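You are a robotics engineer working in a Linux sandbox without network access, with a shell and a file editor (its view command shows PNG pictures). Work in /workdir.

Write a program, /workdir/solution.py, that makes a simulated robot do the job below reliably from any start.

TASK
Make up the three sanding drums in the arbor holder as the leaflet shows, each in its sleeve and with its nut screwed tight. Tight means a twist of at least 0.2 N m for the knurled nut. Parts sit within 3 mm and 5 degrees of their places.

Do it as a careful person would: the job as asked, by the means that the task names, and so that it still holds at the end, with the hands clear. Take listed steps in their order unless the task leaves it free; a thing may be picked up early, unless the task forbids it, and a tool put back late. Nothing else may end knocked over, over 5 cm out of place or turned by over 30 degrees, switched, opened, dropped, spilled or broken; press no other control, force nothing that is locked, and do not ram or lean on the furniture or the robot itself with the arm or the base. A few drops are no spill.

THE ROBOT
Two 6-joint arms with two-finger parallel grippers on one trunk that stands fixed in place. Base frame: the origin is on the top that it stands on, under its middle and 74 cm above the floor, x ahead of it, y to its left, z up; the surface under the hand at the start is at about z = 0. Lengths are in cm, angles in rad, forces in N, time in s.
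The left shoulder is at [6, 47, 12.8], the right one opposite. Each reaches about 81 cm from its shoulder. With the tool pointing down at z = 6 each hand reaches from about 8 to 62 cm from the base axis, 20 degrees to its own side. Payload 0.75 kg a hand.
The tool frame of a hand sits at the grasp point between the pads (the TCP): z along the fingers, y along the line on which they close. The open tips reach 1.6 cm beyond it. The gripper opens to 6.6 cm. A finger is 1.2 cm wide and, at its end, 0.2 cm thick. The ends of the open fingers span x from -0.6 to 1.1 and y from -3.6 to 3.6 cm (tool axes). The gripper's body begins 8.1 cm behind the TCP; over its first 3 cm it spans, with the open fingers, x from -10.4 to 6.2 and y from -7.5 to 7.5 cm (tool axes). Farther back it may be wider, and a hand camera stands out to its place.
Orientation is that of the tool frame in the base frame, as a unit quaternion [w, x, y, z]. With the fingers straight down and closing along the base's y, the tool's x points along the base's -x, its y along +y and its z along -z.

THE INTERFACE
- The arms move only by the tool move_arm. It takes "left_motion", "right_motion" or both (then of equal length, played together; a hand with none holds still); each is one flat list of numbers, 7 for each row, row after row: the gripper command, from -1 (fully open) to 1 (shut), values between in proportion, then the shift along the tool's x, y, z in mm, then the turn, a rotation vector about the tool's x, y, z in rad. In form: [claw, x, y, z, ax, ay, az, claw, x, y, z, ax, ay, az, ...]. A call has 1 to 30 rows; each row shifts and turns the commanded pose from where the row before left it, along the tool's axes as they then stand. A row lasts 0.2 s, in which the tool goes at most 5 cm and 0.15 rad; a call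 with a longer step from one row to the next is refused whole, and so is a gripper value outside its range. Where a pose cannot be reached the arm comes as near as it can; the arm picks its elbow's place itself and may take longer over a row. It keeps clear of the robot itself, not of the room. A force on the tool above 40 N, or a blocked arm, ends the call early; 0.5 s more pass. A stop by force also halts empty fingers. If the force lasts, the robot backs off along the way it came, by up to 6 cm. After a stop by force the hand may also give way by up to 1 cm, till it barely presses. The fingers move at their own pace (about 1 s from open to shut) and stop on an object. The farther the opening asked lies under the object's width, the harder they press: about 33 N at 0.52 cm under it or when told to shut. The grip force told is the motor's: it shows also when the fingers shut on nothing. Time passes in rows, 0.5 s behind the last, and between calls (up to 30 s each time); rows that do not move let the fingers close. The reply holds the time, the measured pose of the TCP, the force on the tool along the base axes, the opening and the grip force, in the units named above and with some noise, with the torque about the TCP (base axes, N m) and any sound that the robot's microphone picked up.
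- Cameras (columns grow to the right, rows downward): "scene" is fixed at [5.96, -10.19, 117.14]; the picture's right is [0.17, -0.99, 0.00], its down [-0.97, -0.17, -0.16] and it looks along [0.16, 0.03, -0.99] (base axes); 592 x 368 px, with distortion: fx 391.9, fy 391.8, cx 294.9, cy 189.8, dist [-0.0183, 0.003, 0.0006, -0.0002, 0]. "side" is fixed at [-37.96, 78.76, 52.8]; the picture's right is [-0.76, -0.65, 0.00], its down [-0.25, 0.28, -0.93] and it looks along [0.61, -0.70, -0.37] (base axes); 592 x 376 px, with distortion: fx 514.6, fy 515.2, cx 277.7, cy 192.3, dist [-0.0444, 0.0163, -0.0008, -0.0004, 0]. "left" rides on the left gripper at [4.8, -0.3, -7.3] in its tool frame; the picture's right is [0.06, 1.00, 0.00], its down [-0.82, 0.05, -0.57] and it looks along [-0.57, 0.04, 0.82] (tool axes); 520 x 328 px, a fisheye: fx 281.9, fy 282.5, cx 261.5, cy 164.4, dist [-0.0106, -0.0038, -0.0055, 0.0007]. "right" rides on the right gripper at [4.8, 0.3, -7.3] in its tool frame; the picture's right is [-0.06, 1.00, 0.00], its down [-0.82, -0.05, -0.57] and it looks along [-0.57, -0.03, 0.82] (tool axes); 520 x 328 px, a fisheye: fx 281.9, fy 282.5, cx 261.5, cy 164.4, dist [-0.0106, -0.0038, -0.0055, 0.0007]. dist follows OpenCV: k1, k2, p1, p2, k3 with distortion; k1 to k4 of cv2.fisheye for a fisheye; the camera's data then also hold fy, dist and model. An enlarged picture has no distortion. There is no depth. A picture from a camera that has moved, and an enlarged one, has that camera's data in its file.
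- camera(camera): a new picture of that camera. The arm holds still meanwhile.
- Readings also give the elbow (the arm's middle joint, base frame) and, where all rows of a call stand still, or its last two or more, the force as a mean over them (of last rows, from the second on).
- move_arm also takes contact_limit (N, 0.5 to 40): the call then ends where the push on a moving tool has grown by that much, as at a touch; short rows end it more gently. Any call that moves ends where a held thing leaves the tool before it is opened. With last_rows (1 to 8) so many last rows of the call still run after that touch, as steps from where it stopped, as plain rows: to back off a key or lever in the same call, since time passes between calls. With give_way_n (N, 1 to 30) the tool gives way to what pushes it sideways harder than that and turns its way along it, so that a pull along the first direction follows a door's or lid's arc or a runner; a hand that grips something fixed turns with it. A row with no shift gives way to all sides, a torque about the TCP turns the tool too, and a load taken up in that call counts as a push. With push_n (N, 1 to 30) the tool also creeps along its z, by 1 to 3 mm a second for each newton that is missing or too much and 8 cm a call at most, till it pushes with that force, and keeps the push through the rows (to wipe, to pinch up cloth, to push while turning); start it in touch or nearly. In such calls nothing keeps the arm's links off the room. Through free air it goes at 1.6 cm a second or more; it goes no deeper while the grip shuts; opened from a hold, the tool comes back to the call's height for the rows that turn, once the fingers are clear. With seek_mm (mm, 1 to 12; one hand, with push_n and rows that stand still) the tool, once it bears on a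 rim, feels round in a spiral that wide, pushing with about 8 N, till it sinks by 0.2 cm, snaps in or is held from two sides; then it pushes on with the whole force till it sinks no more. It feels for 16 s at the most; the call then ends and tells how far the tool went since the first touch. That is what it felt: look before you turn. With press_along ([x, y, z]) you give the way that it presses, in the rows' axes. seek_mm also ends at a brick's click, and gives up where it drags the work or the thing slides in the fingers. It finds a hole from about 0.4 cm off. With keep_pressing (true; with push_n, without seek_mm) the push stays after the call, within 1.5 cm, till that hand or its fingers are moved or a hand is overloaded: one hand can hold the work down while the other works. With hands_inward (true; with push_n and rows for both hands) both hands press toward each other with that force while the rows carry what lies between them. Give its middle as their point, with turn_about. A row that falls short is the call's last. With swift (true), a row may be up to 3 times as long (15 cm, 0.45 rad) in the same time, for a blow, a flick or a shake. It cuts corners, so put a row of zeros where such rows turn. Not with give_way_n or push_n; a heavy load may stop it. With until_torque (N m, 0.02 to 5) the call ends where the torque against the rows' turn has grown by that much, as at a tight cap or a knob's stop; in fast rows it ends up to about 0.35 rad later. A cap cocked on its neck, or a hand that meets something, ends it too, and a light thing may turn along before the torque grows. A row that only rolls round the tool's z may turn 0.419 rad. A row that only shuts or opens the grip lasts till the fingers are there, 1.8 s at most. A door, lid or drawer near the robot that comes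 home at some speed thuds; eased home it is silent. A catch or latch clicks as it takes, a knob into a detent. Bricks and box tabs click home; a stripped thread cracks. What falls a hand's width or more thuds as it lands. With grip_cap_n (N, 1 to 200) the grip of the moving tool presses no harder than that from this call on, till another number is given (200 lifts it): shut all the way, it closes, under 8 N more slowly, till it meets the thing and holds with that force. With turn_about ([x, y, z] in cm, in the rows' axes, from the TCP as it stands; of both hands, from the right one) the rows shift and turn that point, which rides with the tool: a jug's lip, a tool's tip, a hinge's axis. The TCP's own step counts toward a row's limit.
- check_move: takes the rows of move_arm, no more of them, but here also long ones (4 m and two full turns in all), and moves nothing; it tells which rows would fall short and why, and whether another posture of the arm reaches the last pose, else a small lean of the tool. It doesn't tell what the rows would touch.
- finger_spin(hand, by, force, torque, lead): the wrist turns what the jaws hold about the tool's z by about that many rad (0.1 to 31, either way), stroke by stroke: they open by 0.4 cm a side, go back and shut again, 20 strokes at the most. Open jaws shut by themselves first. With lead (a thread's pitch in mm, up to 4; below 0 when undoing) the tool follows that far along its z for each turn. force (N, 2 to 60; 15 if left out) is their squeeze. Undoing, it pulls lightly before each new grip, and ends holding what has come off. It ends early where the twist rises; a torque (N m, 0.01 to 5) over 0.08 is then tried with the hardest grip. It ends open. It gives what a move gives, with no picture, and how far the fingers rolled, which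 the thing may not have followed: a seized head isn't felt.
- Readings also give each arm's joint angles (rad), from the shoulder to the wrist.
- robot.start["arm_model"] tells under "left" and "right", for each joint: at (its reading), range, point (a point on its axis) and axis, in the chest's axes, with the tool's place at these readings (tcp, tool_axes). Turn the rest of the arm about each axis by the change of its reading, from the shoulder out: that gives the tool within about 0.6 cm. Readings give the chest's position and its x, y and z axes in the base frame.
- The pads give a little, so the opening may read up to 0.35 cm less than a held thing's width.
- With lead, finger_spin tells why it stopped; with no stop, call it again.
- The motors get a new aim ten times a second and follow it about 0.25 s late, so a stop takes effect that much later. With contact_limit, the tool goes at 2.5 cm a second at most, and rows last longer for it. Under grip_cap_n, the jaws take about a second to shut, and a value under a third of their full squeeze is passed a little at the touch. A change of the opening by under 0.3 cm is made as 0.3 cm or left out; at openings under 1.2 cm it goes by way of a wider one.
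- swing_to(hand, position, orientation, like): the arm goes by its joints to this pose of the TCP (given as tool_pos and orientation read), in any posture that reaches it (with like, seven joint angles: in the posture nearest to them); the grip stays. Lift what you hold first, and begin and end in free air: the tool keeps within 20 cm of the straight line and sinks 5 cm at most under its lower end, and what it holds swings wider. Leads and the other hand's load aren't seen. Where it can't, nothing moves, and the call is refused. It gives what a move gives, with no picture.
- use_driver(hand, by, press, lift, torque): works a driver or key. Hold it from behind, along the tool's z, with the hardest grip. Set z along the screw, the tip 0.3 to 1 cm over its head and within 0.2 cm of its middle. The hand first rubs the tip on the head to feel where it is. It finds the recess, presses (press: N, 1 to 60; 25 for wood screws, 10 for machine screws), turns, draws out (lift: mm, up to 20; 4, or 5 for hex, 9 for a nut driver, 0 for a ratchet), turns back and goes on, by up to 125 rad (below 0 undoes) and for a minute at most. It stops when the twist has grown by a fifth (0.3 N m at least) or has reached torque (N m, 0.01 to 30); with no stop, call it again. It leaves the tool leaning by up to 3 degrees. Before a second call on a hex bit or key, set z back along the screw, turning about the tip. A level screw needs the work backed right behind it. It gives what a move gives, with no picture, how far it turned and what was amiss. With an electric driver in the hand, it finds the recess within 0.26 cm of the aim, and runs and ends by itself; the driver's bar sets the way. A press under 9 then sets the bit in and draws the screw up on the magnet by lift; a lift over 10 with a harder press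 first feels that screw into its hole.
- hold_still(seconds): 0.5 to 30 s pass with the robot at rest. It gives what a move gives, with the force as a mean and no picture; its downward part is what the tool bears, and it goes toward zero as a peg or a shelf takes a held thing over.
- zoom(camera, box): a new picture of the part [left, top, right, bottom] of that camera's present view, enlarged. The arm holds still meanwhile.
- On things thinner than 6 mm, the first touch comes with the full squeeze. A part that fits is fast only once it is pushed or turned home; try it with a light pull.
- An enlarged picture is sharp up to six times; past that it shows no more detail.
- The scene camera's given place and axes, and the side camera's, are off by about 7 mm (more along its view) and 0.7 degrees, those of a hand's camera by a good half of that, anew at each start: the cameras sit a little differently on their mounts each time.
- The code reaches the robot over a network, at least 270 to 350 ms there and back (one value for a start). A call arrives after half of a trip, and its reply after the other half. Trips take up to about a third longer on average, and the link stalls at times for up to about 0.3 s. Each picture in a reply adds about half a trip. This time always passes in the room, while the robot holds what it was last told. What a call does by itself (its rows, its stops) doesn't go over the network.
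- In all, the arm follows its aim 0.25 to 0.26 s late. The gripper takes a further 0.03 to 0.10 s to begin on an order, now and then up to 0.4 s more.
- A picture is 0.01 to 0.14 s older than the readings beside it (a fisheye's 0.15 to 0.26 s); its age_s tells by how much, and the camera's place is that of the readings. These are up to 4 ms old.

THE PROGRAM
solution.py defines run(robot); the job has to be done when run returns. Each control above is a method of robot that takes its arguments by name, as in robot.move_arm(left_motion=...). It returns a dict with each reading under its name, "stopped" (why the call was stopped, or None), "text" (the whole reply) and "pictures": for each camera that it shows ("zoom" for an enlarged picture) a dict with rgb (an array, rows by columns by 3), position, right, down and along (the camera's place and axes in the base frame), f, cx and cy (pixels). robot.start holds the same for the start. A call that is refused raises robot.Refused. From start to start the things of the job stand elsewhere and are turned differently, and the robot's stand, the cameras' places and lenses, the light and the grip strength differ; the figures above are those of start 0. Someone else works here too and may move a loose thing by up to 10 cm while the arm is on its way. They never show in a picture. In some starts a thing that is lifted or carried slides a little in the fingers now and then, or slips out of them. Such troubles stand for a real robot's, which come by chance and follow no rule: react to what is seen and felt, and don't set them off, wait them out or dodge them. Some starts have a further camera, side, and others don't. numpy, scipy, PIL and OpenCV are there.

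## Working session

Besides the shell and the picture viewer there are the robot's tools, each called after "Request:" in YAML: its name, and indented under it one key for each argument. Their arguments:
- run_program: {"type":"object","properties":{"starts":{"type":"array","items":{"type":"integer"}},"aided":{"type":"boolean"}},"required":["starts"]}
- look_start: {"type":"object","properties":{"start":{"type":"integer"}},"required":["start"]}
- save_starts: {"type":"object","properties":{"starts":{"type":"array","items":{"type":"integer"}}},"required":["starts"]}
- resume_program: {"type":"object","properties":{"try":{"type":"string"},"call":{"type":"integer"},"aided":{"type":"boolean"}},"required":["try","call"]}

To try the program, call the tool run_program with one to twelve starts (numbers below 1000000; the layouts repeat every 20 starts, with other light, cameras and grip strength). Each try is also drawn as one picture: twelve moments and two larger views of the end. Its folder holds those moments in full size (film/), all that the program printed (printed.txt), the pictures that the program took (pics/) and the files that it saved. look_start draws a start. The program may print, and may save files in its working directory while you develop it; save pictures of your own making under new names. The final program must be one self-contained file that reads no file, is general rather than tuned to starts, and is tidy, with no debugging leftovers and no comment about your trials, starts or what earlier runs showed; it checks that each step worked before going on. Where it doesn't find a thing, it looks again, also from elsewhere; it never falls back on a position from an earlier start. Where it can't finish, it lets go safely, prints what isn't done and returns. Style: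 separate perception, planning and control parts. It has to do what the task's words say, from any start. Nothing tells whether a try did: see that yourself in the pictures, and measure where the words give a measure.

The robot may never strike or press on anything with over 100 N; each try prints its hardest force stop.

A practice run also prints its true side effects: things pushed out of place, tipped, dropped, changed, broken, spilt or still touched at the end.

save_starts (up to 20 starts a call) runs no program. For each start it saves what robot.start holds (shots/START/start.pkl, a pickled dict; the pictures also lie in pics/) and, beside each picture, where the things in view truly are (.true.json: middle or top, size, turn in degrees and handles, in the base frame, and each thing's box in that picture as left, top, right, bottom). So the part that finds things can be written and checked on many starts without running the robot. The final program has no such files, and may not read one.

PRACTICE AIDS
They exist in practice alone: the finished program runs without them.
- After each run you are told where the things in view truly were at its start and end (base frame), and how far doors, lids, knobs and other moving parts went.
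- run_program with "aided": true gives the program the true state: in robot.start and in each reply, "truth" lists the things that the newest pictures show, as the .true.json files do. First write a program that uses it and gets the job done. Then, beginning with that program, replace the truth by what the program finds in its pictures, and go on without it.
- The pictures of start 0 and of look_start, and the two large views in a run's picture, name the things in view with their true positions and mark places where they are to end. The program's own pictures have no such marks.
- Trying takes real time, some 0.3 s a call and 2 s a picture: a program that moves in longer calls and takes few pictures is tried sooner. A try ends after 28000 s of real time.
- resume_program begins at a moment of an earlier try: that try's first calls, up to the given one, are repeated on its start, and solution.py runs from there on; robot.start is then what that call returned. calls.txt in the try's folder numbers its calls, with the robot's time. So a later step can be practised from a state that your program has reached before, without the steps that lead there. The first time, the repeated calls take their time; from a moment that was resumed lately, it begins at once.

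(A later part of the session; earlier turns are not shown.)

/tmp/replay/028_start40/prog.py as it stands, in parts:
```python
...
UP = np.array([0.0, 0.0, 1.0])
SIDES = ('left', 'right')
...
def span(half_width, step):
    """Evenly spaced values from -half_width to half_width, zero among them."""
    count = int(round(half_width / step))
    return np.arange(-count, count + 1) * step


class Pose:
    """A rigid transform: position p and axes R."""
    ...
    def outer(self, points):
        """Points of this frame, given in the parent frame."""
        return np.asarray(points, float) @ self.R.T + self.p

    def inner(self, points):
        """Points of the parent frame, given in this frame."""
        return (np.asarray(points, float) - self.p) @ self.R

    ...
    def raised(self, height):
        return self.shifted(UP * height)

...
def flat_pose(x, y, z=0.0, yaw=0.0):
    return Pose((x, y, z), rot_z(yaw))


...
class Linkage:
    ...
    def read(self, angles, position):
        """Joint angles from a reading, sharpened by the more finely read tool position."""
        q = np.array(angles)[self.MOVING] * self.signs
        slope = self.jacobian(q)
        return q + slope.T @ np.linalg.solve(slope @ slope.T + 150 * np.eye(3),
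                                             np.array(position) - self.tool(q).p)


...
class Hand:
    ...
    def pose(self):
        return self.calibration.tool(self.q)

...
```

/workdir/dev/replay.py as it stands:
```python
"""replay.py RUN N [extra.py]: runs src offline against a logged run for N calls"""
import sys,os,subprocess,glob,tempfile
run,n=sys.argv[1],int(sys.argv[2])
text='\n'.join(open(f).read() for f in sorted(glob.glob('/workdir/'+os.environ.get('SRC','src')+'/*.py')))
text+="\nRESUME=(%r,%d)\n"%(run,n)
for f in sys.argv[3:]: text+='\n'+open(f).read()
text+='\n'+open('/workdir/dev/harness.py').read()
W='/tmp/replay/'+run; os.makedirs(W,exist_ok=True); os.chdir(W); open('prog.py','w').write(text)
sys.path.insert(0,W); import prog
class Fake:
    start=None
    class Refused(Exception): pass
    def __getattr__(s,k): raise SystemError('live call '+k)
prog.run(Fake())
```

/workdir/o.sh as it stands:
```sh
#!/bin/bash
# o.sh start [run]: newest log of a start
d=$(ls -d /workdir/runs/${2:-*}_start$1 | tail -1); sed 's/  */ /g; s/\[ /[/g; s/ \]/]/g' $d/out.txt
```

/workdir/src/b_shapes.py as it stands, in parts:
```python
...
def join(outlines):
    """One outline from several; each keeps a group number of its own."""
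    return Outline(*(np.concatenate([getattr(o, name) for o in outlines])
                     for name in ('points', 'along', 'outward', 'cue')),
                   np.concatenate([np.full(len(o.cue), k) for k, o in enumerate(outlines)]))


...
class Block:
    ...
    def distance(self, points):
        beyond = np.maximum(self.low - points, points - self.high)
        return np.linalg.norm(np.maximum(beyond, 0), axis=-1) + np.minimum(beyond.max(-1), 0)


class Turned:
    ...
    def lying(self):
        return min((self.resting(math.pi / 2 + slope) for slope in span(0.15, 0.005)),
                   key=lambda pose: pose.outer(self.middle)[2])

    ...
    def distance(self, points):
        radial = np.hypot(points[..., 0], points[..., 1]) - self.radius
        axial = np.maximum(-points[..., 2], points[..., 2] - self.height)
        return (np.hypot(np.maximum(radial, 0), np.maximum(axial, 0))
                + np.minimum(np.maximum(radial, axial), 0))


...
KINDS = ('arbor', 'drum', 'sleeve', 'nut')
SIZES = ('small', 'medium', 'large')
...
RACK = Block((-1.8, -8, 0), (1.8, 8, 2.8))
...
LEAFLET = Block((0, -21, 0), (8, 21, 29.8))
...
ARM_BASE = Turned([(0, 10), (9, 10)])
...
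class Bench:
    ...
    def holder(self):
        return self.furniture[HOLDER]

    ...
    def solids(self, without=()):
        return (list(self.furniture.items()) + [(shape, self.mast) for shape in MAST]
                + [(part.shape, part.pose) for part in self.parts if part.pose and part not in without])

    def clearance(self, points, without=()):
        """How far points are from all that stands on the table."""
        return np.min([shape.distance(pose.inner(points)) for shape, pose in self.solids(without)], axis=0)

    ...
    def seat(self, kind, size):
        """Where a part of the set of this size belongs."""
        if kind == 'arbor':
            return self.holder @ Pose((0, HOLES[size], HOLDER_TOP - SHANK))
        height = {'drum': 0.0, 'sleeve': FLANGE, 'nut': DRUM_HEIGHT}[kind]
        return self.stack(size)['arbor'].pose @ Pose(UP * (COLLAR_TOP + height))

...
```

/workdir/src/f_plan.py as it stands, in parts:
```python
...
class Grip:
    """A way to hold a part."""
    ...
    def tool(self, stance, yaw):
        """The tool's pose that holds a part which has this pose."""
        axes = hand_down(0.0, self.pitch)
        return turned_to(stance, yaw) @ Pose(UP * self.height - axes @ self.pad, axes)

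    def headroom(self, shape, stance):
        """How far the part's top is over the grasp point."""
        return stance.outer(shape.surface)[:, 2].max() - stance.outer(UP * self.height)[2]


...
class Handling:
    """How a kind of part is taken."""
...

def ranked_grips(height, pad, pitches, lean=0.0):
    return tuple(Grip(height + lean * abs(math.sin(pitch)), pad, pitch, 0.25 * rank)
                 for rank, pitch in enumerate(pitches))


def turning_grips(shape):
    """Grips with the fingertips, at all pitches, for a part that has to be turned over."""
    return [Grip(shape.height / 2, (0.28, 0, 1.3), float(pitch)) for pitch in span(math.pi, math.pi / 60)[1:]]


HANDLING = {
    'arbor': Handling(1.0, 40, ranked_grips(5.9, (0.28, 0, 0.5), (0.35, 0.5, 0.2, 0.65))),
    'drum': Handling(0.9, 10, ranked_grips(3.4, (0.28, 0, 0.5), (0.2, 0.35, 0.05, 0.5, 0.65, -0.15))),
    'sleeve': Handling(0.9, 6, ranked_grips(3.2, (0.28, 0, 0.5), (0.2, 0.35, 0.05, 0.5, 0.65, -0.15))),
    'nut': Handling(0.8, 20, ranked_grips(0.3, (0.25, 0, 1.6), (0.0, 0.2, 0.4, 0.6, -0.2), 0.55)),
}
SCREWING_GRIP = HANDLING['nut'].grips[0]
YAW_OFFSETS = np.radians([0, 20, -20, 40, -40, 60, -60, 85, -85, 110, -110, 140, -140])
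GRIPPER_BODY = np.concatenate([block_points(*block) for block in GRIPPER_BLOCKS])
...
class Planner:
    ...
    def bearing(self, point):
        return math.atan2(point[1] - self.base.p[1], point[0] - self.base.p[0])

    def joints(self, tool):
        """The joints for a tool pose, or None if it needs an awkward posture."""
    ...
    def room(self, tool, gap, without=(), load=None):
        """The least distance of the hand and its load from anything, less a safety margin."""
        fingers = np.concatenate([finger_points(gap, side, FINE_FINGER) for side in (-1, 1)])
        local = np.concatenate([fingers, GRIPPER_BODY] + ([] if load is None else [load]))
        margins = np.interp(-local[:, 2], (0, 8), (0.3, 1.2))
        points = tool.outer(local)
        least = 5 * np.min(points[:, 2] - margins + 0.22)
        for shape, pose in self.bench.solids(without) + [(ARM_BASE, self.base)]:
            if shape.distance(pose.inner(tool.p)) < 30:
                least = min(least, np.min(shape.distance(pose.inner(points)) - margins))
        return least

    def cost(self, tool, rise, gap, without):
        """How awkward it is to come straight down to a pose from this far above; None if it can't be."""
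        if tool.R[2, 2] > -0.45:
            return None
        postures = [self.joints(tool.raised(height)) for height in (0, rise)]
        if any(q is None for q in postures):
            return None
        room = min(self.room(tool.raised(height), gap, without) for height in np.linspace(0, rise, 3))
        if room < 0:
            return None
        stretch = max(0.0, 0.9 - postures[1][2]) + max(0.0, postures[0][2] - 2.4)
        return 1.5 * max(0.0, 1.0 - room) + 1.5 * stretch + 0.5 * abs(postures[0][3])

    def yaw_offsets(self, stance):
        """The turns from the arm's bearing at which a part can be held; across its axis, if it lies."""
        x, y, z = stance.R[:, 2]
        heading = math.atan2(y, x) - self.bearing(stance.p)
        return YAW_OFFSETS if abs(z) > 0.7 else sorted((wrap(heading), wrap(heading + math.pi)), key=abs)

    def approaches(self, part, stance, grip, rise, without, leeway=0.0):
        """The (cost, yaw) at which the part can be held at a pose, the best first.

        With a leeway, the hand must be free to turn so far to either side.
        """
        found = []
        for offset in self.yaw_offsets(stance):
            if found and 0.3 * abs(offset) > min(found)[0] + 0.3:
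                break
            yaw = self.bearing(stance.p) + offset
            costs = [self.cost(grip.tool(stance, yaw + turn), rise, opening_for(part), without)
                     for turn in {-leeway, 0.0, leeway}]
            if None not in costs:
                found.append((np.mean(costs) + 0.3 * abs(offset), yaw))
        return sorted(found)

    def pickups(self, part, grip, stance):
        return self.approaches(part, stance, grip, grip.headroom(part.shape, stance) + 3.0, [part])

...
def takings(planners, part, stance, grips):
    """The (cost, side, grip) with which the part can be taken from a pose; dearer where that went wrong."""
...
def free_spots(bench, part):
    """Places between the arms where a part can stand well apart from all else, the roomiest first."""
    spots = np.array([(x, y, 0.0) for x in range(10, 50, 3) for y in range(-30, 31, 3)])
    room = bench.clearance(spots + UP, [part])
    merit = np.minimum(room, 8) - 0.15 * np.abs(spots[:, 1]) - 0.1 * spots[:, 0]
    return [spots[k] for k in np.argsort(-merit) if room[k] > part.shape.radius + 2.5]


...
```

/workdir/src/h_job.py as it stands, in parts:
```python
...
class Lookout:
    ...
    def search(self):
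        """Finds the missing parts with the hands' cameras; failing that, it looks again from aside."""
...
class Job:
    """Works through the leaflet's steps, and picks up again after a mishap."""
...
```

View /workdir/runs/030_start19/film.png

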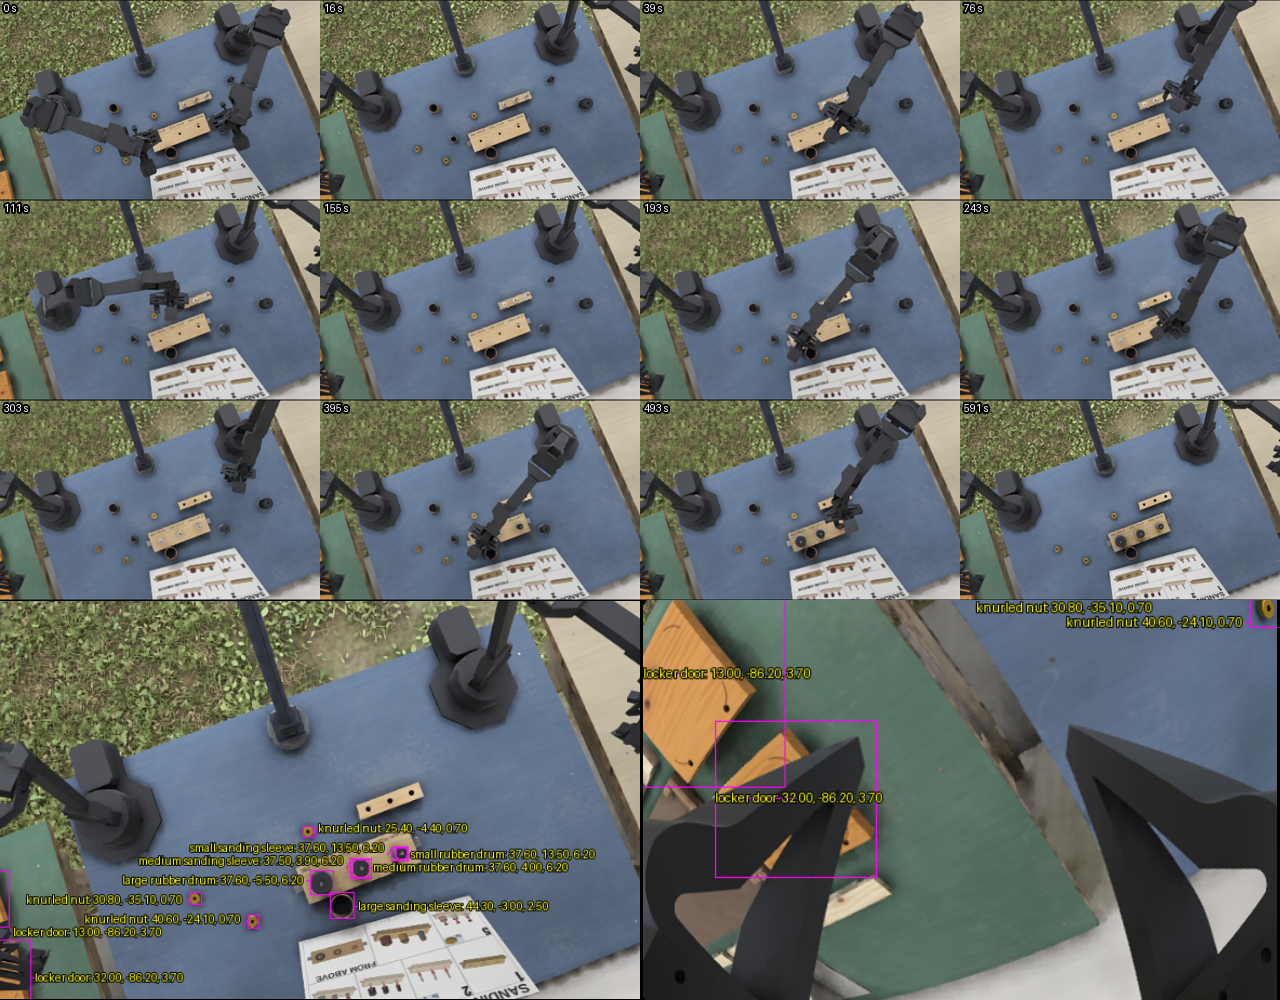

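```bash
cd /workdir && tail -5 runs/030_start19/out.txt | cut -c1-200; cat > dev/p2.py <<'EOF'
_ce=choose_errand
def choose_errand(planners,bench,kind):
    try: return _ce(planners,bench,kind)
    except Impasse:
        part=[p for p in bench.parts if p.kind==kind and not p.fitted][0]
        print(part,part.pose.p)
        for side,pl in planners.items():
            print(side,'bearing',math.degrees(pl.bearing(part.pose.p)))
            for h,pad in ((3.2,0.5),(4.2,1.0)):
              print('height',h)
              for pitch in (-0.3,-0.15,0.05,0.2,0.35,0.5,0.65,0.9):
                g=Grip(h,(0.28,0,pad),pitch); row=[]
                for yaw in range(-40,41,10):
                    t=g.tool(part.pose,math.radians(yaw)); rise=g.headroom(part.shape,part.pose)+3
                    ok=''.join('J' if pl.joints(t.raised(z)) is None else '.' for z in (0,rise))
                    room=min(pl.room(t.raised(z),6.6,[part]) for z in np.linspace(0,rise,3))
                    row.append('%s%5.1f'%(ok,room))
                print('%5.2f'%pitch,' '.join(row))
        raise SystemError
EOF
SRC=src_030 python3 dev/replay.py 030_start19 344 dev/p2.py | head -60
```

```text
[337 575s]    lower [  0.29   1.4  -53.77] F [ 0.  -0.7  8.5]
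[338 575s] hold medium sleeve [-1.32 -0.2   2.36 -0.18  1.2   0.  ] 261 314 0.831 gap 4.220
[338 575s] left -0.044
[342 582s] seated medium sleeve [-0.79 -0.73 -0.37 -0.1  -0.09  0.  ] 305 324
[344 591s] END real 631.694 cpu 62.263
large sleeve [44.68 -2.09 -0.18]
left bearing -51.75459075269475
height 3.2
-0.30 JJ -2.6 JJ -3.2 JJ -3.5 JJ -3.5 JJ -3.4 JJ -3.5 JJ -3.3 JJ -2.7 JJ -1.7
-0.15 JJ -1.3 JJ -1.5 JJ -1.8 JJ -1.7 JJ -1.7 JJ -1.8 JJ -1.6 JJ -1.1 JJ -0.5
 0.05 JJ -2.0 JJ -1.3 JJ -0.6 JJ -0.1 JJ -0.8 JJ -0.8 JJ -0.8 JJ -0.8 JJ -0.8
 0.20 .J -2.6 .J -1.9 JJ -1.3 JJ -0.8 JJ -1.1 JJ -1.8 JJ -1.9 JJ -1.7 JJ -1.2
 0.35 .. -3.1 .. -2.5 .. -1.9 .. -1.6 .J -1.9 JJ -1.9 JJ -2.1 JJ -1.9 JJ -1.9
 0.50 .. -3.0 .. -2.9 .. -2.5 .. -2.2 .. -2.5 .J -2.6 JJ -2.6 JJ -2.6 JJ -2.5
 0.65 .. -2.6 .. -2.9 .. -3.0 .. -2.8 .. -2.7 .. -3.0 JJ -3.0 JJ -3.0 JJ -2.8
 0.90 JJ -2.8 J. -3.0 .. -2.8 .. -3.0 .. -2.8 .. -3.4 JJ -3.4 JJ -3.4 JJ -2.8
height 4.2
-0.30 JJ -2.0 JJ -2.7 JJ -3.0 JJ -2.9 JJ -2.9 JJ -3.0 JJ -2.7 JJ -2.1 JJ -1.2
-0.15 JJ -0.8 JJ -0.9 JJ -1.2 JJ -1.1 JJ -1.1 JJ -1.2 JJ -1.0 JJ -0.4 JJ  0.1
 0.05 JJ -1.5 JJ -0.9 JJ -0.0 JJ  0.4 JJ  0.7 JJ  0.7 JJ  0.4 JJ  0.4 JJ -0.0
 0.20 .J -2.0 .J -1.3 JJ -0.6 JJ -0.5 JJ -0.4 JJ -0.4 JJ -0.4 JJ -0.4 JJ -0.4
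 0.35 .. -2.4 .. -1.8 .. -1.2 .. -1.1 .J -1.1 JJ -1.1 JJ -1.1 JJ -1.1 JJ -1.1
 0.50 .. -2.6 .. -2.3 .. -1.7 .. -1.7 .. -1.3 .J -1.7 JJ -1.7 JJ -1.7 JJ -1.4
 0.65 .. -2.7 .. -2.9 .. -2.4 .. -2.4 .. -1.9 .. -2.2 JJ -2.4 JJ -2.2 JJ -1.8
 0.90 JJ -2.7 J. -2.6 .. -2.7 .. -3.2 .. -2.5 .. -2.7 JJ -2.7 JJ -2.7 JJ -2.6
right bearing 49.250300804119476
height 3.2
-0.30 .J -2.6 JJ -3.2 JJ -3.5 JJ -3.5 JJ -3.4 JJ -3.5 JJ -3.3 JJ -2.7 JJ -1.7
-0.15 .. -1.3 .J -1.5 JJ -1.8 JJ -1.7 JJ -1.7 JJ -1.8 JJ -1.6 JJ -1.1 JJ -0.5
 0.05 .. -2.0 .. -1.3 .. -0.6 .. -0.1 .. -0.8 .. -0.8 .. -0.8 .. -0.8 .. -0.8
 0.20 .. -2.6 .. -1.9 .. -1.3 .. -0.8 .. -1.1 .. -1.8 .. -1.9 .. -1.7 .. -1.2
 0.35 .. -3.1 .. -2.5 .. -1.9 .. -1.6 .. -1.9 .. -1.9 .. -2.1 .. -1.9 .. -1.9
 0.50 .J -3.0 .. -2.9 .. -2.5 .. -2.2 .. -2.5 .. -2.6 .. -2.6 .. -2.6 .. -2.5
 0.65 .J -2.6 .. -2.9 .. -3.0 .. -2.8 .. -2.7 .. -3.0 .. -3.0 .. -3.0 J. -2.8
 0.90 JJ -2.8 .. -3.0 .. -2.8 .. -3.0 .. -2.8 .. -3.4 J. -3.4 JJ -3.4 JJ -2.8
height 4.2
-0.30 .J -2.0 JJ -2.7 JJ -3.0 JJ -2.9 JJ -2.9 JJ -3.0 JJ -2.7 JJ -2.1 JJ -1.2
-0.15 .J -0.8 .J -0.9 JJ -1.2 JJ -1.1 JJ -1.1 JJ -1.2 JJ -1.0 JJ -0.4 JJ  0.1
 0.05 .J -1.5 .. -0.9 .. -0.0 ..  0.4 ..  0.7 ..  0.7 ..  0.4 ..  0.4 .. -0.0
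 0.20 .J -2.0 .. -1.3 .. -0.6 .. -0.5 .. -0.4 .. -0.4 .. -0.4 .. -0.4 .. -0.4
 0.35 .J -2.4 .. -1.8 .. -1.2 .. -1.1 .. -1.1 .. -1.1 .. -1.1 .. -1.1 .. -1.1
 0.50 .J -2.6 .. -2.3 .. -1.7 .. -1.7 .. -1.3 .. -1.7 .. -1.7 .. -1.7 .. -1.4
 0.65 .J -2.7 .. -2.9 .. -2.4 .. -2.4 .. -1.9 .. -2.2 .. -2.4 .. -2.2 J. -1.8
 0.90 JJ -2.7 .. -2.6 .. -2.7 .. -3.2 .. -2.5 .. -2.7 J. -2.7 JJ -2.7 JJ -2.6
^^^^^^^^^^^^^^^
  File "/tmp/replay/030_start19/prog.py", line 2257, in choose_errand
    raise SystemError
SystemError
```

```bash
cd /workdir && cat > dev/p3.py <<'EOF'
# feasibility map of taking upright parts with full stacks
import os
def carry_out(job,errand):
    b=job.bench
    for size in SIZES:
        for kind in KINDS:
            p=[p for p in b.parts if p.kind==kind and not p.fitted and p.size in ('',size)][0]
            p.pose=b.seat(kind,size); p.size=size; p.fitted=True
    print('holder',b.holder.p.round(1),'rack',b.furniture[RACK].p.round(1),'leaflet',b.furniture[LEAFLET].p.round(1))
    for spec in os.environ['K'].split(','):
        kind,size=spec.split(':')
        part=[p for p in b.parts if p.kind==kind and p.size==size][0]; keep=part.pose
        print(spec); t=_time.process_time()
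        for x in np.arange(64,3,-3):
            row=''
            for y in np.arange(57,-58,-3):
                part.pose=Pose((x,y,0))
                if min(b.clearance(part.pose.p+UP*z,[part]) for z in (0.5,part.shape.height))<part.shape.radius or min(np.hypot(x-6,abs(y)-47)-10,b.furniture[LEAFLET].inner(part.pose.p)[0]*-1+99*(abs(b.furniture[LEAFLET].inner(part.pose.p)[1])>23))<part.shape.radius: row+='#'; continue
                c='X'
                for k,g in enumerate(HANDLING[kind].grips):
                    if any(job.planners[s].pickups(part,g,part.pose) for s in (SIDES if y>0 else SIDES[::-1])): c='.' if k==0 else '%x'%k; break
                row+=c
            print('%3d'%x,row)
        print(_time.process_time()-t); part.pose=keep
    raise SystemError
Job.carry_out=carry_out
EOF
K=sleeve:large,nut:large SRC=src_030 python3 dev/replay.py 030_start19 66 dev/p3.py | head -60
```

```text
holder [38.   4.9  0. ] rack [25.9 17.4 -0. ] leaflet [51.4  6.3  0. ]
sleeve:large
 64 ........3X###############X41...........
 61 ........3X################4............
 58 .........4################4............
 55 .........1###############X.............
 52 ..........###############..............
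 49 ...............##########..............
 46 ...................X2..................
 43 ............###########................
 40 ............###########................
 37 ............###########................
 34 ............###########................
 31 .............##########................
 28 ..........#######......................
 25 ..........#######......................
 22 ..........#######......................
 19 .13533...........................33531.
 16 1#####51.......................15#####1
 13 #######5.......................5#######
 10 ########1........3341.........1########
  7 ########1.......1X###4........1########
  4 ########1.......X#####1.......1########
12.178044036999996
nut:large
 64 ........3X###############X3211.........
 61 ........3X###############X3............
 58 ........13###############X3............
 55 .........2###############X2............
 52 ..........###############2.............
 49 .............1..12XXXX###..............
 46 ................1.XXXX.................
 43 .............##########................
 40 ............1##########1...............
 37 ............1##########1...............
 34 ............1##########1...............
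 31 .............111111111.................
 28 ...........######......................
 25 ...........######......................
 22 ...11.............................11...
 19 .122221.........................122221.
 16 23####31.......................13####32
 13 3######21.....................12######3
 10 #######X2........2232.........2X#######
  7 ########2.......2XX#X3........2########
  4 ########2.......X####X........2########
15.800601254
^^^^^^^^^^^^^^^^^^^
  File "/tmp/replay/030_start19/prog.py", line 2263, in carry_out
    raise SystemError
SystemError
```

```bash
cd /workdir && tail -8 runs/030_start51/out.txt | cut -c1-160; cat > dev/p4.py <<'EOF'
_re=righting_errand
def righting_errand(planners,bench,part):
    print(part,part.pose.p,part.pose.tilt, bench.furniture[RACK].p, bench.holder.p)
    grips=turning_grips(part.shape)
    ways=takings(planners,part,part.pose,grips)
    print([(s,round(math.degrees(g.pitch)),round(c,1)) for c,s,g in ways])
    spots=free_spots(bench,part)[:60:4]; print(np.array(spots)[:,:2].tolist())
    print('lying',part.shape.lying().p,part.shape.lying().tilt)
    for yaw in span(math.pi, math.pi / 4)[1:]:
        st=flat_pose(*spots[0],yaw)@part.shape.lying()
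        w=takings(planners,part,st,grips)
        print(round(math.degrees(yaw)),[(s[0],round(math.degrees(g.pitch))) for c,s,g in w][::2])
    w=takings(planners,part,Pose(spots[0]),grips); print('up',[(s[0],round(math.degrees(g.pitch))) for c,s,g in w][::2])
    raise SystemError
EOF
SRC=src_030 python3 dev/replay.py 030_start51 1400 dev/p4.py | head -60 | cut -c1-900
```

```text
[1129 1717s]    nut [-0.78 -1.15 -0.46] 0.014 0.913 tool [-3.9  -1.31 19.1 ] idle -0.010
[1132 1722s]    roll -2.421 twist 0.216 F [ 2.6  5.3 -1.5] gap 2.460 [ 0.32 -0.01  1.93]
[1133 1724s]    roll -2.222 twist 0.224 F [ 3.2  6.3 -2.4] gap 2.490 [0.4  0.04 1.93]
[1134 1725s]    roll -2.023 twist 0.142 F [ 3.4  8.1 -0.7] gap 2.490 [0.55 0.05 1.93]
[1135 1726s]    roll -1.819 twist 0.088 F [ 2.6  8.2 -2.4] gap 2.440 [0.73 0.04 1.92]
[1136 1727s]    roll -1.627 twist 0.143 F [ 3.7 10.7 -4.6] gap 2.440 [0.89 0.   1.94]
[1139 1732s] SCREWED [0.22 0.22 0.23 0.25 0.26 0.26 0.27 0.33] [-0.06 -0.04 -0.05]
[1141 1745s] END real 1883.845 cpu 135.686
nut [21.89 -3.57  1.24] 3.130573020722522 [25.07 10.9  -0.  ] [37.17 -1.6   0.  ]
[('left', -177, np.float64(0.7)), ('left', -174, np.float64(0.9)), ('left', -171, np.float64(1.0)), ('left', -168, np.float64(1.2)), ('left', -165, np.float64(1.4)), ('left', -162, np.float64(1.7)), ('left', 162, np.float64(2.1)), ('left', 165, np.float64(1.7)), ('left', 168, np.float64(1.3)), ('left', 171, np.float64(1.0)), ('left', 174, np.float64(0.8)), ('left', 177, np.float64(0.6)), ('left', 180, np.float64(0.5)), ('right', -177, np.float64(0.7)), ('right', -174, np.float64(0.9)), ('right', -171, np.float64(1.1)), ('right', -168, np.float64(1.3)), ('right', -165, np.float64(1.4)), ('right', -162, np.float64(1.8)), ('right', 162, np.float64(1.7)), ('right', 165, np.float64(1.4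)), ('right', 168, np.float64(1.2)), ('right', 171, np.float64(1.1)), ('right', 174, np.float64(0.9)), ('right', 177, np.float64(0.7)), ('right', 180, np.float64(0.5))]
[[13.0, 0.0], [16.0, -3.0], [16.0, -6.0], [16.0, 3.0], [16.0, -9.0], [22.0, -6.0], [10.0, -15.0], [22.0, -9.0], [10.0, 18.0], [13.0, -18.0], [16.0, 12.0], [16.0, -18.0], [22.0, -15.0], [19.0, -18.0], [19.0, 0.0]]
lying [-0.7  0.   1.3] 1.5707963267948966
-135 [('l', -123), ('l', -117), ('l', -111), ('l', -105), ('l', -99), ('l', -93), ('l', -87), ('l', -81), ('l', 87), ('l', 93), ('l', 99), ('l', 105), ('l', 111), ('l', 117), ('l', 123), ('l', 129), ('l', 135), ('r', -123), ('r', -117), ('r', -111), ('r', -105), ('r', -99), ('r', -93), ('r', -87), ('r', -81), ('r', 87), ('r', 93), ('r', 99), ('r', 105), ('r', 111), ('r', 117), ('r', 123)]
-90 [('l', -114), ('l', -108), ('l', 60), ('l', 66), ('l', 108), ('l', 114), ('r', -117), ('r', -111), ('r', -105), ('r', 66)]
-45 [('l', -93), ('l', -87), ('l', -81), ('l', -75), ('l', -69), ('l', -63), ('l', -57), ('l', -51), ('l', 54), ('l', 60), ('l', 66), ('l', 72), ('l', 78), ('l', 84), ('l', 90), ('r', -93), ('r', -87), ('r', -81), ('r', -75), ('r', -69), ('r', -63), ('r', -57), ('r', -51), ('r', -45), ('r', -39), ('r', 45), ('r', 51), ('r', 57), ('r', 63), ('r', 69), ('r', 75), ('r', 81), ('r', 87), ('r', 93)]
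0 [('l', -72), ('l', -66), ('l', -60), ('l', -54), ('l', -48), ('l', -42), ('l', -36), ('l', 60), ('l', 66), ('l', 72), ('l', 78), ('l', 84), ('l', 90), ('l', 96), ('r', -69), ('r', -63), ('r', -57), ('r', -51), ('r', -45), ('r', -39), ('r', 57), ('r', 63), ('r', 69), ('r', 75), ('r', 81), ('r', 87), ('r', 93)]
45 [('l', -96), ('l', -90), ('l', -84), ('l', -78), ('l', -72), ('l', -66), ('l', -60), ('l', -54), ('l', -48), ('l', -42), ('l', 60), ('l', 66), ('l', 72), ('l', 78), ('l', 84), ('l', 90), ('l', 96), ('r', -96), ('r', -90), ('r', -84), ('r', -78), ('r', -72), ('r', -66), ('r', -60), ('r', -54), ('r', 60), ('r', 66), ('r', 72), ('r', 78), ('r', 84), ('r', 90), ('r', 96)]
90 [('l', -120), ('l', -114), ('l', -72), ('l', -66), ('l', 66), ('l', 72), ('r', -114), ('r', 66), ('r', 72), ('r', 87)]
135 [('l', -129), ('l', -123), ('l', -117), ('l', -111), ('l', -105), ('l', -99), ('l', -93), ('l', -87), ('l', 90), ('l', 96), ('l', 102), ('l', 108), ('l', 114), ('l', 120), ('l', 126), ('r', -135), ('r', -129), ('r', -123), ('r', -117), ('r', -111), ('r', -105), ('r', -99), ('r', -93), ('r', -87), ('r', 90), ('r', 96), ('r', 102), ('r', 108), ('r', 114), ('r', 120), ('r', 126), ('r', 132), ('r', 138), ('r', 144)]
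180 [('l', -123), ('l', -117), ('l', -111), ('l', -105), ('l', -99), ('l', -93), ('l', -87), ('l', 108), ('l', 114), ('l', 120), ('l', 126), ('l', 132), ('l', 138), ('l', 144), ('r', -120), ('r', -114), ('r', -108), ('r', -102), ('r', -96), ('r', -90), ('r', -84), ('r', 111), ('r', 117), ('r', 123), ('r', 129), ('r', 135), ('r', 141)]
up [('l', -42), ('l', -36), ('l', -30), ('l', -24), ('l', -18), ('l', -12), ('l', -6), ('l', 0), ('l', 6), ('l', 12), ('l', 18), ('l', 24), ('l', 30), ('l', 36), ('l', 42), ('l', 48), ('r', -42), ('r', -36), ('r', -30), ('r', -24), ('r', -18), ('r', -12), ('r', -6), ('r', 0), ('r', 6), ('r', 12), ('r', 18), ('r', 24), ('r', 30), ('r', 36), ('r', 42), ('r', 48)]
^^^^^^^^^^^^^
  File "/tmp/replay/030_start51/prog.py", line 2252, in righting_errand
    raise SystemError
SystemError
```

```bash
cd /workdir && ./o.sh 51 030 | grep -n "STOPPED\|TROUBLE" | cut -c1-220 | head; ./o.sh 51 030 | grep -B22 -A4 "STOPPED.*force" | cut -c1-140 | head -50; cat dev/calls.py
```

```text
175:[231 404s] STOPPED move_arm stopped in row 1 (left hand): the force on the tool passed its limit at 40 N (the readings are from after the stop); the commanded pose is now the measured one
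310:[402 660s] STOPPED move_arm stopped in row 5 (right hand): the held thing left the tool; the commanded pose is now the measured one
311:[403 660s] TROUBLE the right arm was stopped
508:[773 1192s] STOPPED move_arm stopped in row 5 (right hand): the held thing left the tool; the commanded pose is now the measured one
509:[774 1192s] TROUBLE the right arm was stopped on its way
[210 377s] settle 0 [-1.43 0.16 -1.85]
[211 380s] lower [-0.86 -1.14 6.16] F [4.5 -7. 0.9]
[212 381s] lower [-0.32 -0.03 3.63] F [2.6 -6.7 -0.2]
[213 382s] lower [-0.28 0.18 0.93] F [4.1 -6.7 -0.2]
[214 383s] lower [1.23 0.72 -2.25] F [4.3 -5.3 0.7]
[215 385s] lower [0.82 0.15 -3.27] F [1.7 -1. 0.9]
[216 386s] lower [1.37 0.07 -4.94] F [-0.6 1.1 1.5]
[217 387s] lower [1.55 -0.2 -11.85] F [-0.4 0. 0.6]
[218 389s] lower [1.56 -0.77 -17.83] F [-1. 1.9 3.2]
[219 390s] lower [1. 0.07 -26.62] F [0.2 -0.1 0.8]
[220 391s] lower [1.14 -0.16 -36.68] F [-0.4 -1.1 0.3]
[221 392s] lower [0.77 0.25 -45.55] F [0.4 -0.7 1.4]
[222 394s] lower [0.64 0.68 -53.83] F [0.7 -1.4 1.1]
[223 395s] lower [0.88 0.09 -61.62] F [0.7 -0.3 1.1]
[224 396s] lower [1.06 -0.01 -64.54] F [0.5 -1. 1.1]
[225 397s] lower [1.5 -0.43 -65.43] F [-0.4 0.5 6.]
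[226 398s] lower [1.99 -1.51 -65.52] F [-0.6 0.9 8.2]
[227 399s] lower [2.2 -1.9 -66.34] F [-0.6 1. 8.9]
[228 400s] lower [2.65 -2.44 -67.42] F [-0.2 -0.2 8.8]
[229 401s] lower [2.79 -2.61 -67.82] F [-0.9 1.8 9.]
[230 401s] hold medium drum [-2.72 0.19 2.79 0.34 2.93 -0.] 286 345 0.829 gap 3.740
[230 401s] left -0.009
[231 404s] STOPPED move_arm stopped in row 1 (left hand): the force on the tool passed its limit at 40 N (the readings are from after the st
[234 408s] seated medium drum [-0.21 -0.37 0.04 -0.07 0.04 -0.] 374 414
[234 408s] ===== small drum small left 0.200 0.165
[238 416s] sight small drum <[23.74 27.38 0.04] tilt 0.1 yaw 0> moved [-0. 0.02 0.06] 317 355
[239 418s] settle 1 [0.15 -0.34 1.81]
"""calls.py run side first last: the readings of some calls"""
import sys,pickle,glob,numpy as np
np.set_printoptions(precision=3,suppress=True,linewidth=220)
d=sorted(glob.glob('/workdir/runs/'+sys.argv[1]))[-1]; side=sys.argv[2]; start,log=pickle.load(open(d+'/log.pkl','rb'))
for c in range(int(sys.argv[3]),int(sys.argv[4])+1):
    n,_,kw,r=log[c-1]
    if side+'_tool_pos' not in r: print(c,n); continue
    m=np.reshape(kw.get(side+'_motion',[0]*7),(-1,7))
    f=lambda v:'['+' '.join('%g'%round(x,3) for x in v)+']'
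    print(c,n[:4],'%.1f'%r['clock'],len(m),f(np.round(m[:,1:].sum(0),2)),'p',f(r[side+'_tool_pos']),'q',f(np.delete(r[side+'_joint angles'],2)),'F',f(r[side+'_contact_force']),'T',f(r[side+'_wrist_torque']),r[side+'_finger_gap'],r[side+'_grip_force'],(r['stopped'] or '')[:40])
```

```bash
cd /workdir && python3 dev/calls.py 030_start51 left 223 233 | cut -c1-230; cat runs/030_start51/printed.txt | tail -3; for d in runs/030_start*; do grep -h -i "hardest" $d/*.txt | head -1; done | head -3; for s in 41 42 50 17; do ./o.sh $s 030 | grep -A1 "lower.*F" | awk '/lower/{l=$0} /hold/{print l}' | sed 's/.*F //' | tr '\n' ' '; echo; done
```

```text
223 move 395.0 2 [2.79 0.18 7.43 -0 -0 -0] p [37.48 -1 7.98] q [0.984 0.583 1.251 0.019 0.951 -0.016] F [0.7 -0.3 1.1] T [0.06 0.01 0] 3.74 10.4 
224 move 396.0 1 [0.87 0.06 2.32 -0 -0 -0] p [37.5 -1.01 7.69] q [0.984 0.588 1.255 0.019 0.944 -0.016] F [0.5 -1 1.1] T [0.02 0.01 0] 3.74 10.5 
225 move 397.1 1 [1.11 0.07 2.82 -0 0 -0] p [37.54 -1.04 7.6] q [0.984 0.588 1.258 0.019 0.937 -0.016] F [-0.4 0.5 6] T [0.14 0.11 -0.01] 3.74 10.1 
226 move 398.1 1 [0.88 0.06 2.32 -0 -0 -0] p [37.58 -1.13 7.59] q [0.984 0.588 1.26 0.019 0.93 -0.016] F [-0.6 0.9 8.2] T [0.08 0.06 0.01] 3.74 9.7 
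227 move 399.2 1 [0.89 0.06 2.31 -0 -0 -0] p [37.6 -1.15 7.51] q [0.984 0.588 1.264 0.021 0.922 -0.016] F [-0.6 1 8.9] T [0.11 0.06 0.01] 3.74 9.8 
228 move 400.2 1 [0.9 0.06 2.3 -0 -0 -0] p [37.64 -1.19 7.4] q [0.984 0.588 1.269 0.021 0.913 -0.016] F [-0.2 -0.2 8.8] T [0.08 0.09 0.06] 3.77 10.8 
229 move 401.2 1 [0.9 0.06 2.3 -0 -0 -0] p [37.65 -1.2 7.36] q [0.984 0.588 1.271 0.021 0.909 -0.016] F [-0.9 1.8 9] T [0.1 0.11 0.04] 3.74 10.4 
230 zoom
231 move 404.1 1 [-12.06 -1.38 -16.47 0 -0.04 0.01] p [37.47 -1.13 7.35] q [0.983 0.586 1.271 0.031 0.918 -0.016] F [1.9 -0.1 0.4] T [0.08 -0.11 -0.05] 3.71 8.5 stopped in row 1 (left hand): the force 
232 move 405.4 1 [0 0 0 0 0 0] p [37.3 -1.21 7.37] q [0.986 0.588 1.271 0.035 0.922 -0.016] F [-1.3 2.7 0.4] T [-0.06 -0.04 0.01] 5.6 0.0 
233 move 408.4 10 [-25.62 -1.9 -60.87 0 -0.02 0] p [37.15 -1.28 12.6] q [0.988 0.548 1.157 0.033 1.079 -0.007] F [0.8 -1.8 -2.8] T [0.03 -0.02 0] 5.6 0.2 
Stopped: the arms have no way to take the nut.
Not done: the small nut is not fitted
[-1.5 3. 10.5] [-0.8 -2. 11.2] [-1.2 1.4 9.7] [0.2 -0.7 6.9] [-1.1 0.8 9.1] [-1.8 -0.9 6.5] [3.5 7.8 2.] [-0.4 -0.3 6.] [0.3 -0.6 6.2] [4.3 5.6 6.2] [1.4 1.5 9.7] [0.8 -1.1 9.2] 
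[-3. -4.9 11.5] [-1.8 2.7 10.5] [-1.1 -2.8 12.3] [-1.5 -1. 9.9] [-1.2 0.5 8.5] [-1.4 -2.4 10.8] [0.3 0.3 6.2] [1.2 1.4 1.6] [0.4 -0.4 6.1] [-0.3 0. 2.2] [0.2 3.4 7.7] [2.3 6.4 9.2] [1.8 4.9 10.] [1.4 4.2 10.4] [1.3 2.9 12.5] [0.6 1.1 10.3] [1.1 0.8 9.8] 
[-2.5 -3. 13.4] [-0.7 2.3 9.6] [-0.8 1.2 10.5] [-0.7 1.1 9.4] [0.7 1.9 8.3] [-0.9 -2.2 9.6] [-1.4 2.6 9.5] [0.4 0. 6.2] [0.4 0.2 8.9] [2. 2. 7.8] [3.5 6.5 5.8] [0.2 0.6 11.7] [0.6 2.5 9.3] 
[-0.7 -0.5 9.3] [-1.3 -1. 11.] [-0.9 2.5 10.3] [0.6 -0.7 9.1] [-0.1 -1. 7.9] [-1.5 1.3 7.7] [-1.5 0. 7.4] [-0.2 0.8 4.5] [-0.6 0.7 7.3] [2.2 -4.2 9.] [2.6 2.2 10.6] [0.8 0.3 10.1] 
```

```bash
cd /workdir && cat > dev/nutstat.py <<'EOF'
import sys,glob,re,numpy as np
for d in sorted(glob.glob('/workdir/runs/'+sys.argv[1])):
    cur=None; out=[]; seq=[]
    for l in open(d+'/out.txt'):
        if '=====' in l: cur=l.split('=====')[1].split(); seq=[]
        if cur and sys.argv[2] in cur[:2] and 'tighten' not in cur:
            m=re.search(r'lower \[(.*?)\] F \[(.*?)\]',l)
            if m: seq.append(np.array(m.group(1).split(),float))
            m=re.search(r'\] left (\S+)',l)
            if m and seq:
                k=[s for s in seq if s[2]<0.5]; s=k[0] if k else seq[-1]
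                out.append('%s(%.1f,%.1f)'%('' if float(m.group(1))<0.25 else 'X%.2f'%float(m.group(1)),s[0],s[1])); seq=[]
    print(d[-11:],' '.join(out))
EOF
python3 dev/nutstat.py '030*' nut; python3 dev/nutstat.py '028*' nut; ./o.sh 42 030 | grep -A75 "===== nut" | grep -v "roll\|  nut" | sed -n '22,75p' | cut -c1-130
```

```text
030_start16 
030_start17 (-1.0,0.2) (0.5,-0.8) (-0.3,-0.1)
030_start19 
030_start41 (-0.1,0.3) (-0.8,0.6) (0.1,0.1)
030_start42 X0.47(-0.4,-2.3) X0.43(-0.4,-1.3) X0.45(0.7,-1.9) X0.46(0.1,1.2) (-0.3,1.4) (0.2,1.0) (0.1,0.4)
030_start45 (0.1,-0.1) (-0.5,-0.7) (0.0,0.6)
030_start46 (0.5,-0.3) (0.7,-0.2) (0.3,0.6)
030_start47 (0.2,-1.1) (0.2,-0.6) (-0.2,1.5)
030_start48 (-0.2,0.5) (0.8,-0.9) (0.6,-1.8) (0.9,-0.6)
030_start49 (-0.2,-0.1) (-1.0,-0.5) (1.0,0.8) (0.7,-0.8)
030_start50 (1.0,-0.5) (0.3,-0.4) (-0.6,0.2)
030_start51 (0.5,-1.0) (0.4,-2.2) (0.5,0.5)
028_start15 (1.7,0.9) (-0.2,0.5) (1.2,-0.0)
028_start16 
028_start17 (-0.8,0.4) (0.4,0.1) (-0.3,0.8)
028_start18 (0.1,0.9) (-0.8,-0.2) (0.6,0.3)
028_start19 
028_start40 (0.6,0.1) (-0.7,0.7) (-0.2,-0.8)
028_start41 (-1.4,0.1)
028_start42 
028_start43 (0.2,-0.0) (0.0,1.3) (-1.0,-0.3)
028_start44 (0.3,0.5) (-1.0,0.4) (0.1,1.5)
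028_start46 
/028_start5 (-0.3,0.3) (-0.5,-1.5) (-0.4,-0.7)
[428 719s] lower [0.02 -1.61 0.74] F [1.3 -0.2 -1.]
[429 720s] lower [-0.39 -1.26 -0.44] F [3.4 7.5 4.]
[430 721s] lower [-0.33 -1. -0.45] F [2.7 6.9 6.8]
[431 722s] lower [0.3 0.22 -0.63] F [2.3 6.4 9.2]
[432 722s] hold nut [-0.09 -0.01 0.13 -0. 0.01 0.] 160 167 0.958 gap 2.470
[432 722s] left 0.431
[432 722s] MISSED 0.431
[436 727s] hold nut [0.11 0.03 -0. 0. -0.3 -0.] 156 167 0.934 gap 2.470
[437 727s] holder 0.068 [0.09 0.2 0.13 0.01 0.01 0.02] 63 70
[441 734s] settle 4 [-0.21 -0.23 -1.02]
[442 735s] lower [0.97 -0.62 8.8] F [4.3 10.3 0.7]
[443 737s] lower [1.17 -0.97 5.11] F [4. 10.8 1.4]
[444 738s] lower [0.67 -1.87 -0.24] F [0.5 1. -0.6]
[445 739s] lower [1.09 -0.95 -0.21] F [2.9 6.4 8.4]
[446 741s] lower [1.17 0.09 -0.37] F [1.8 4.9 10.]
[447 741s] hold nut [-0.15 0.01 0.08 0.06 0.24 0.] 161 167 0.964 gap 2.470
[447 741s] left 0.450
[447 741s] MISSED 0.450
[451 746s] hold nut [0.04 -0. -0.07 0.01 -0.05 -0.] 156 167 0.934 gap 2.470
[452 746s] holder 0.067 [0.18 0.03 0.1 0.01 0.01 -0.] 60 69
[455 751s] settle 3 [-0.54 -1.23 2.8]
[456 752s] lower [-0.08 1.45 6.84] F [4.3 9.9 1.2]
[457 754s] lower [-0.88 -1.25 4.57] F [-1.6 -1.6 -1.5]
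[458 755s] lower [0.02 1.03 1.03] F [0.1 2.1 0.2]
[459 756s] lower [0.15 1.24 -0.35] F [2.8 7. 6.3]
[460 757s] lower [0.24 2.22 -0.31] F [1.4 4.2 10.4]
[461 757s] hold nut [-0.24 0.03 0.16 0.05 1.17 0.] 161 167 0.964 gap 2.470
[461 757s] left 0.464
[461 757s] MISSED 0.464
[465 762s] hold nut [0.07 0. -0.07 0.05 -0.17 0.] 159 168 0.946 gap 2.470
[466 762s] holder 0.067 [-0.02 0.07 0.07 0.01 0. 0.01] 59 66
[466 762s] settle 0 [1.46 0.15 -1.41]
[467 765s] lower [-1.58 -0.58 7.05] F [4.9 9.8 0.9]
[468 767s] lower [-1.59 -1.57 2.37] F [0.1 2.8 -0.5]
[469 768s] lower [-1.46 -1.23 2.35] F [-0.9 -3.5 -0.7]
[470 769s] lower [-0.31 1.38 -0.27] F [0.6 4.3 0.9]
[471 770s] lower [-0.31 -0.64 -4.88] F [1.7 2.9 3.1]
[472 772s] lower [0.02 -0.08 -5.17] F [0.3 -0.1 5.]
[473 773s] lower [0.12 -0.08 -5.17] F [-0.2 -2. 6.8]
[474 774s] lower [0.51 0.88 -5.32] F [1.3 2.9 12.5]
[475 774s] hold nut [-0.36 -0.03 0.09 0.03 1.88 -0.] 162 168 0.964 gap 2.470
[475 774s] left -0.044
[481 784s] seated small nut [-0.53 0.51 0.54 -0.09 0.01 -0.] 209 228
[481 784s] ===== tighten small nut left
[488 803s] nut [-0.38 1.29 7.88] 0.007 0.887 tool [-0.78 -1.75 65.51] idle 0.040
[490 806s] settle 2 [0.3 -0.42 0.81]
[492 809s] settle 2 [0.19 1.23 -0.35]
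[493 809s] nut [-0.64 1.25 7.26] 0.010 0.913 tool [0. 5.01 27.33] idle 0.060
[503 827s] settle 1 [-1.42 -0.88 -0.97]
[504 827s] nut [-0.46 0.96 6.21] 0.016 0.878 tool [-1.9 2.95 26.08] idle 0.040
--
[756 1190s] ===== nut medium right 0.000 0.555
[761 1206s] sight nut <[40.52 -0.94 -0.08] tilt 0.1 yaw 0> moved [-0.15 -0.01 -0.06] 185 229
[763 1209s] settle 2 [-0.03 -0.62 -3.17]
```

```bash
cd /workdir && python3 - <<'EOF'
import re
def sub(f,a,b,n=1):
    s=open(f).read(); assert s.count(a)==n,(f,a,s.count(a)); open(f,'w').write(s.replace(a,b))
P='src/f_plan.py'
sub(P,'''def ranked_grips(height, pad, pitches, lean=0.0):
    return tuple(Grip(height + lean * abs(math.sin(pitch)), pad, pitch, 0.25 * rank)
                 for rank, pitch in enumerate(pitches))
''','''def ranked_grips(height, pad, pitches, lean=0.0, dislike=0.0):
    return tuple(Grip(height + lean * abs(math.sin(pitch)), pad, pitch, dislike + 0.25 * rank)
                 for rank, pitch in enumerate(pitches))


def barrel_grips(height):
    """Grips for a drum or a sleeve: round its upper half, or by its rim where there is little room."""
    return (ranked_grips(height, (0.28, 0, 0.5), (0.2, 0.35, 0.05, 0.5, 0.65, -0.15))
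            + ranked_grips(4.3, (0.28, 0, 1.0), (0.05, 0.2, -0.15, 0.4, -0.35), dislike=1.5))
''')
sub(P,'''    'drum': Handling(0.9, 10, ranked_grips(3.4, (0.28, 0, 0.5), (0.2, 0.35, 0.05, 0.5, 0.65, -0.15))),
    'sleeve': Handling(0.9, 6, ranked_grips(3.2, (0.28, 0, 0.5), (0.2, 0.35, 0.05, 0.5, 0.65, -0.15))),
    'nut': Handling(0.8, 20, ranked_grips(0.3, (0.25, 0, 1.6), (0.0, 0.2, 0.4, 0.6, -0.2), 0.55)),
''','''    'drum': Handling(0.9, 10, barrel_grips(3.4)),
    'sleeve': Handling(0.9, 6, barrel_grips(3.2)),
    'nut': Handling(0.8, 20, ranked_grips(0.3, (0.25, 0, 1.6), (0.0, 0.2, 0.4, 0.6, -0.2, -0.4, 0.8, -0.6), 0.55)),
''')
sub(P,"YAW_OFFSETS = np.radians([0, 20, -20, 40, -40, 60, -60, 85, -85, 110, -110, 140, -140])","YAW_OFFSETS = sorted(span(2.6, 0.26), key=abs)")
sub(P,'''        """The least distance of the hand and its load from anything, less a safety margin."""
''','''        """The least distance of the hand and its load from anything, beyond a safety margin.

        Within the margin it is the share of the margin that is used up, down to -1 at a touch.
        """
''')
sub(P,'''        least = 5 * np.min(points[:, 2] - margins + 0.22)
        for shape, pose in self.bench.solids(without) + [(ARM_BASE, self.base)]:
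            if shape.distance(pose.inner(tool.p)) < 30:
                least = min(least, np.min(shape.distance(pose.inner(points)) - margins))
        return least
''','''        spare = points[:, 2] + 0.22 - margins
        spare = np.maximum(spare, 5 * spare)
        for shape, pose in self.bench.solids(without) + [(ARM_BASE, self.base)]:
            if shape.distance(pose.inner(tool.p)) < 30:
                spare = np.minimum(spare, shape.distance(pose.inner(points)) - margins)
        return np.where(spare < 0, spare / margins, spare).min()
''')
sub(P,'''        if room < 0:
            return None
''','''        if room < -0.55:
            return None
''')
sub(P,"return 1.5 * max(0.0, 1.0 - room) + 1.5 * stretch","return 1.5 * max(0.0, 1.0 - room) + 8 * max(0.0, -room) + 1.5 * stretch")
sub(P,'''        found = []
        for offset in self.yaw_offsets(stance):
''','''        found, stance = [], stance.raised(max(0.0, -stance.outer(part.shape.surface)[:, 2].min()))
        for offset in self.yaw_offsets(stance):
''')
EOF
K=sleeve:large,nut:large,drum:small python3 dev/replay.py 030_start19 66 dev/p3.py | head -70
```

```text
holder [38.   4.9  0. ] rack [25.9 17.4 -0. ] leaflet [51.4  6.3  0. ]
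sleeve:large
 64 ........34###############X4............
 61 .........4################3............
 58 .........3################3............
 55 ..........###############4.............
 52 ..........###############..............
 49 ...............##########..............
 46 .......................................
 43 ............###########................
 40 ............###########................
 37 ............###########................
 34 ............###########................
 31 .............##########................
 28 ..........#######......................
 25 ..........#######......................
 22 ..........#######......................
 19 ...11.............................11...
 16 .#####1.........................1#####.
 13 #######1.......................1#######
 10 ########..........311..........########
  7 ########.........4###1.........########
  4 ########........4#####.........########
14.548980625999999
nut:large
 64 ........23###############63111.........
 61 ........23###############63............
 58 .........2###############63............
 55 .........1###############31............
 52 ..........###############1.............
 49 .................1122X###..............
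 46 ..................11...................
 43 .............##########................
 40 .............##########................
 37 .............##########................
 34 .............##########................
 31 .......................................
 28 ...........######......................
 25 ...........######......................
 22 .......................................
 19 .112211.........................112211.
 16 12####21.......................12####21
 13 2######2......................12######2
 10 #######21.........22..........12#######
  7 ########1........36#52........1########
  4 ########1.......2####5........1########
18.498103863000004
drum:small
 64 ........34###############X4............
 61 .........4###############X3............
 58 .........3###############X3............
 55 ..........###############4.............
 52 ..........###############..............
 49 ...................1.####..............
 46 .......................................
 43 .............##########................
 40 .............##########................
 37 .............##########................
 34 .............##########................
 31 .......................................
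 28 ...........######......................
 25 ...........######......................
 22 .......................................
 19 ...1...............................1...
 16 .3####1.........................1####3.
 13 3######1.......................1######3
 10 #######5..........311..........5#######
  7 ########.........4##X1.........########
  4 ########........3####X.........########
17.881772464000008
```

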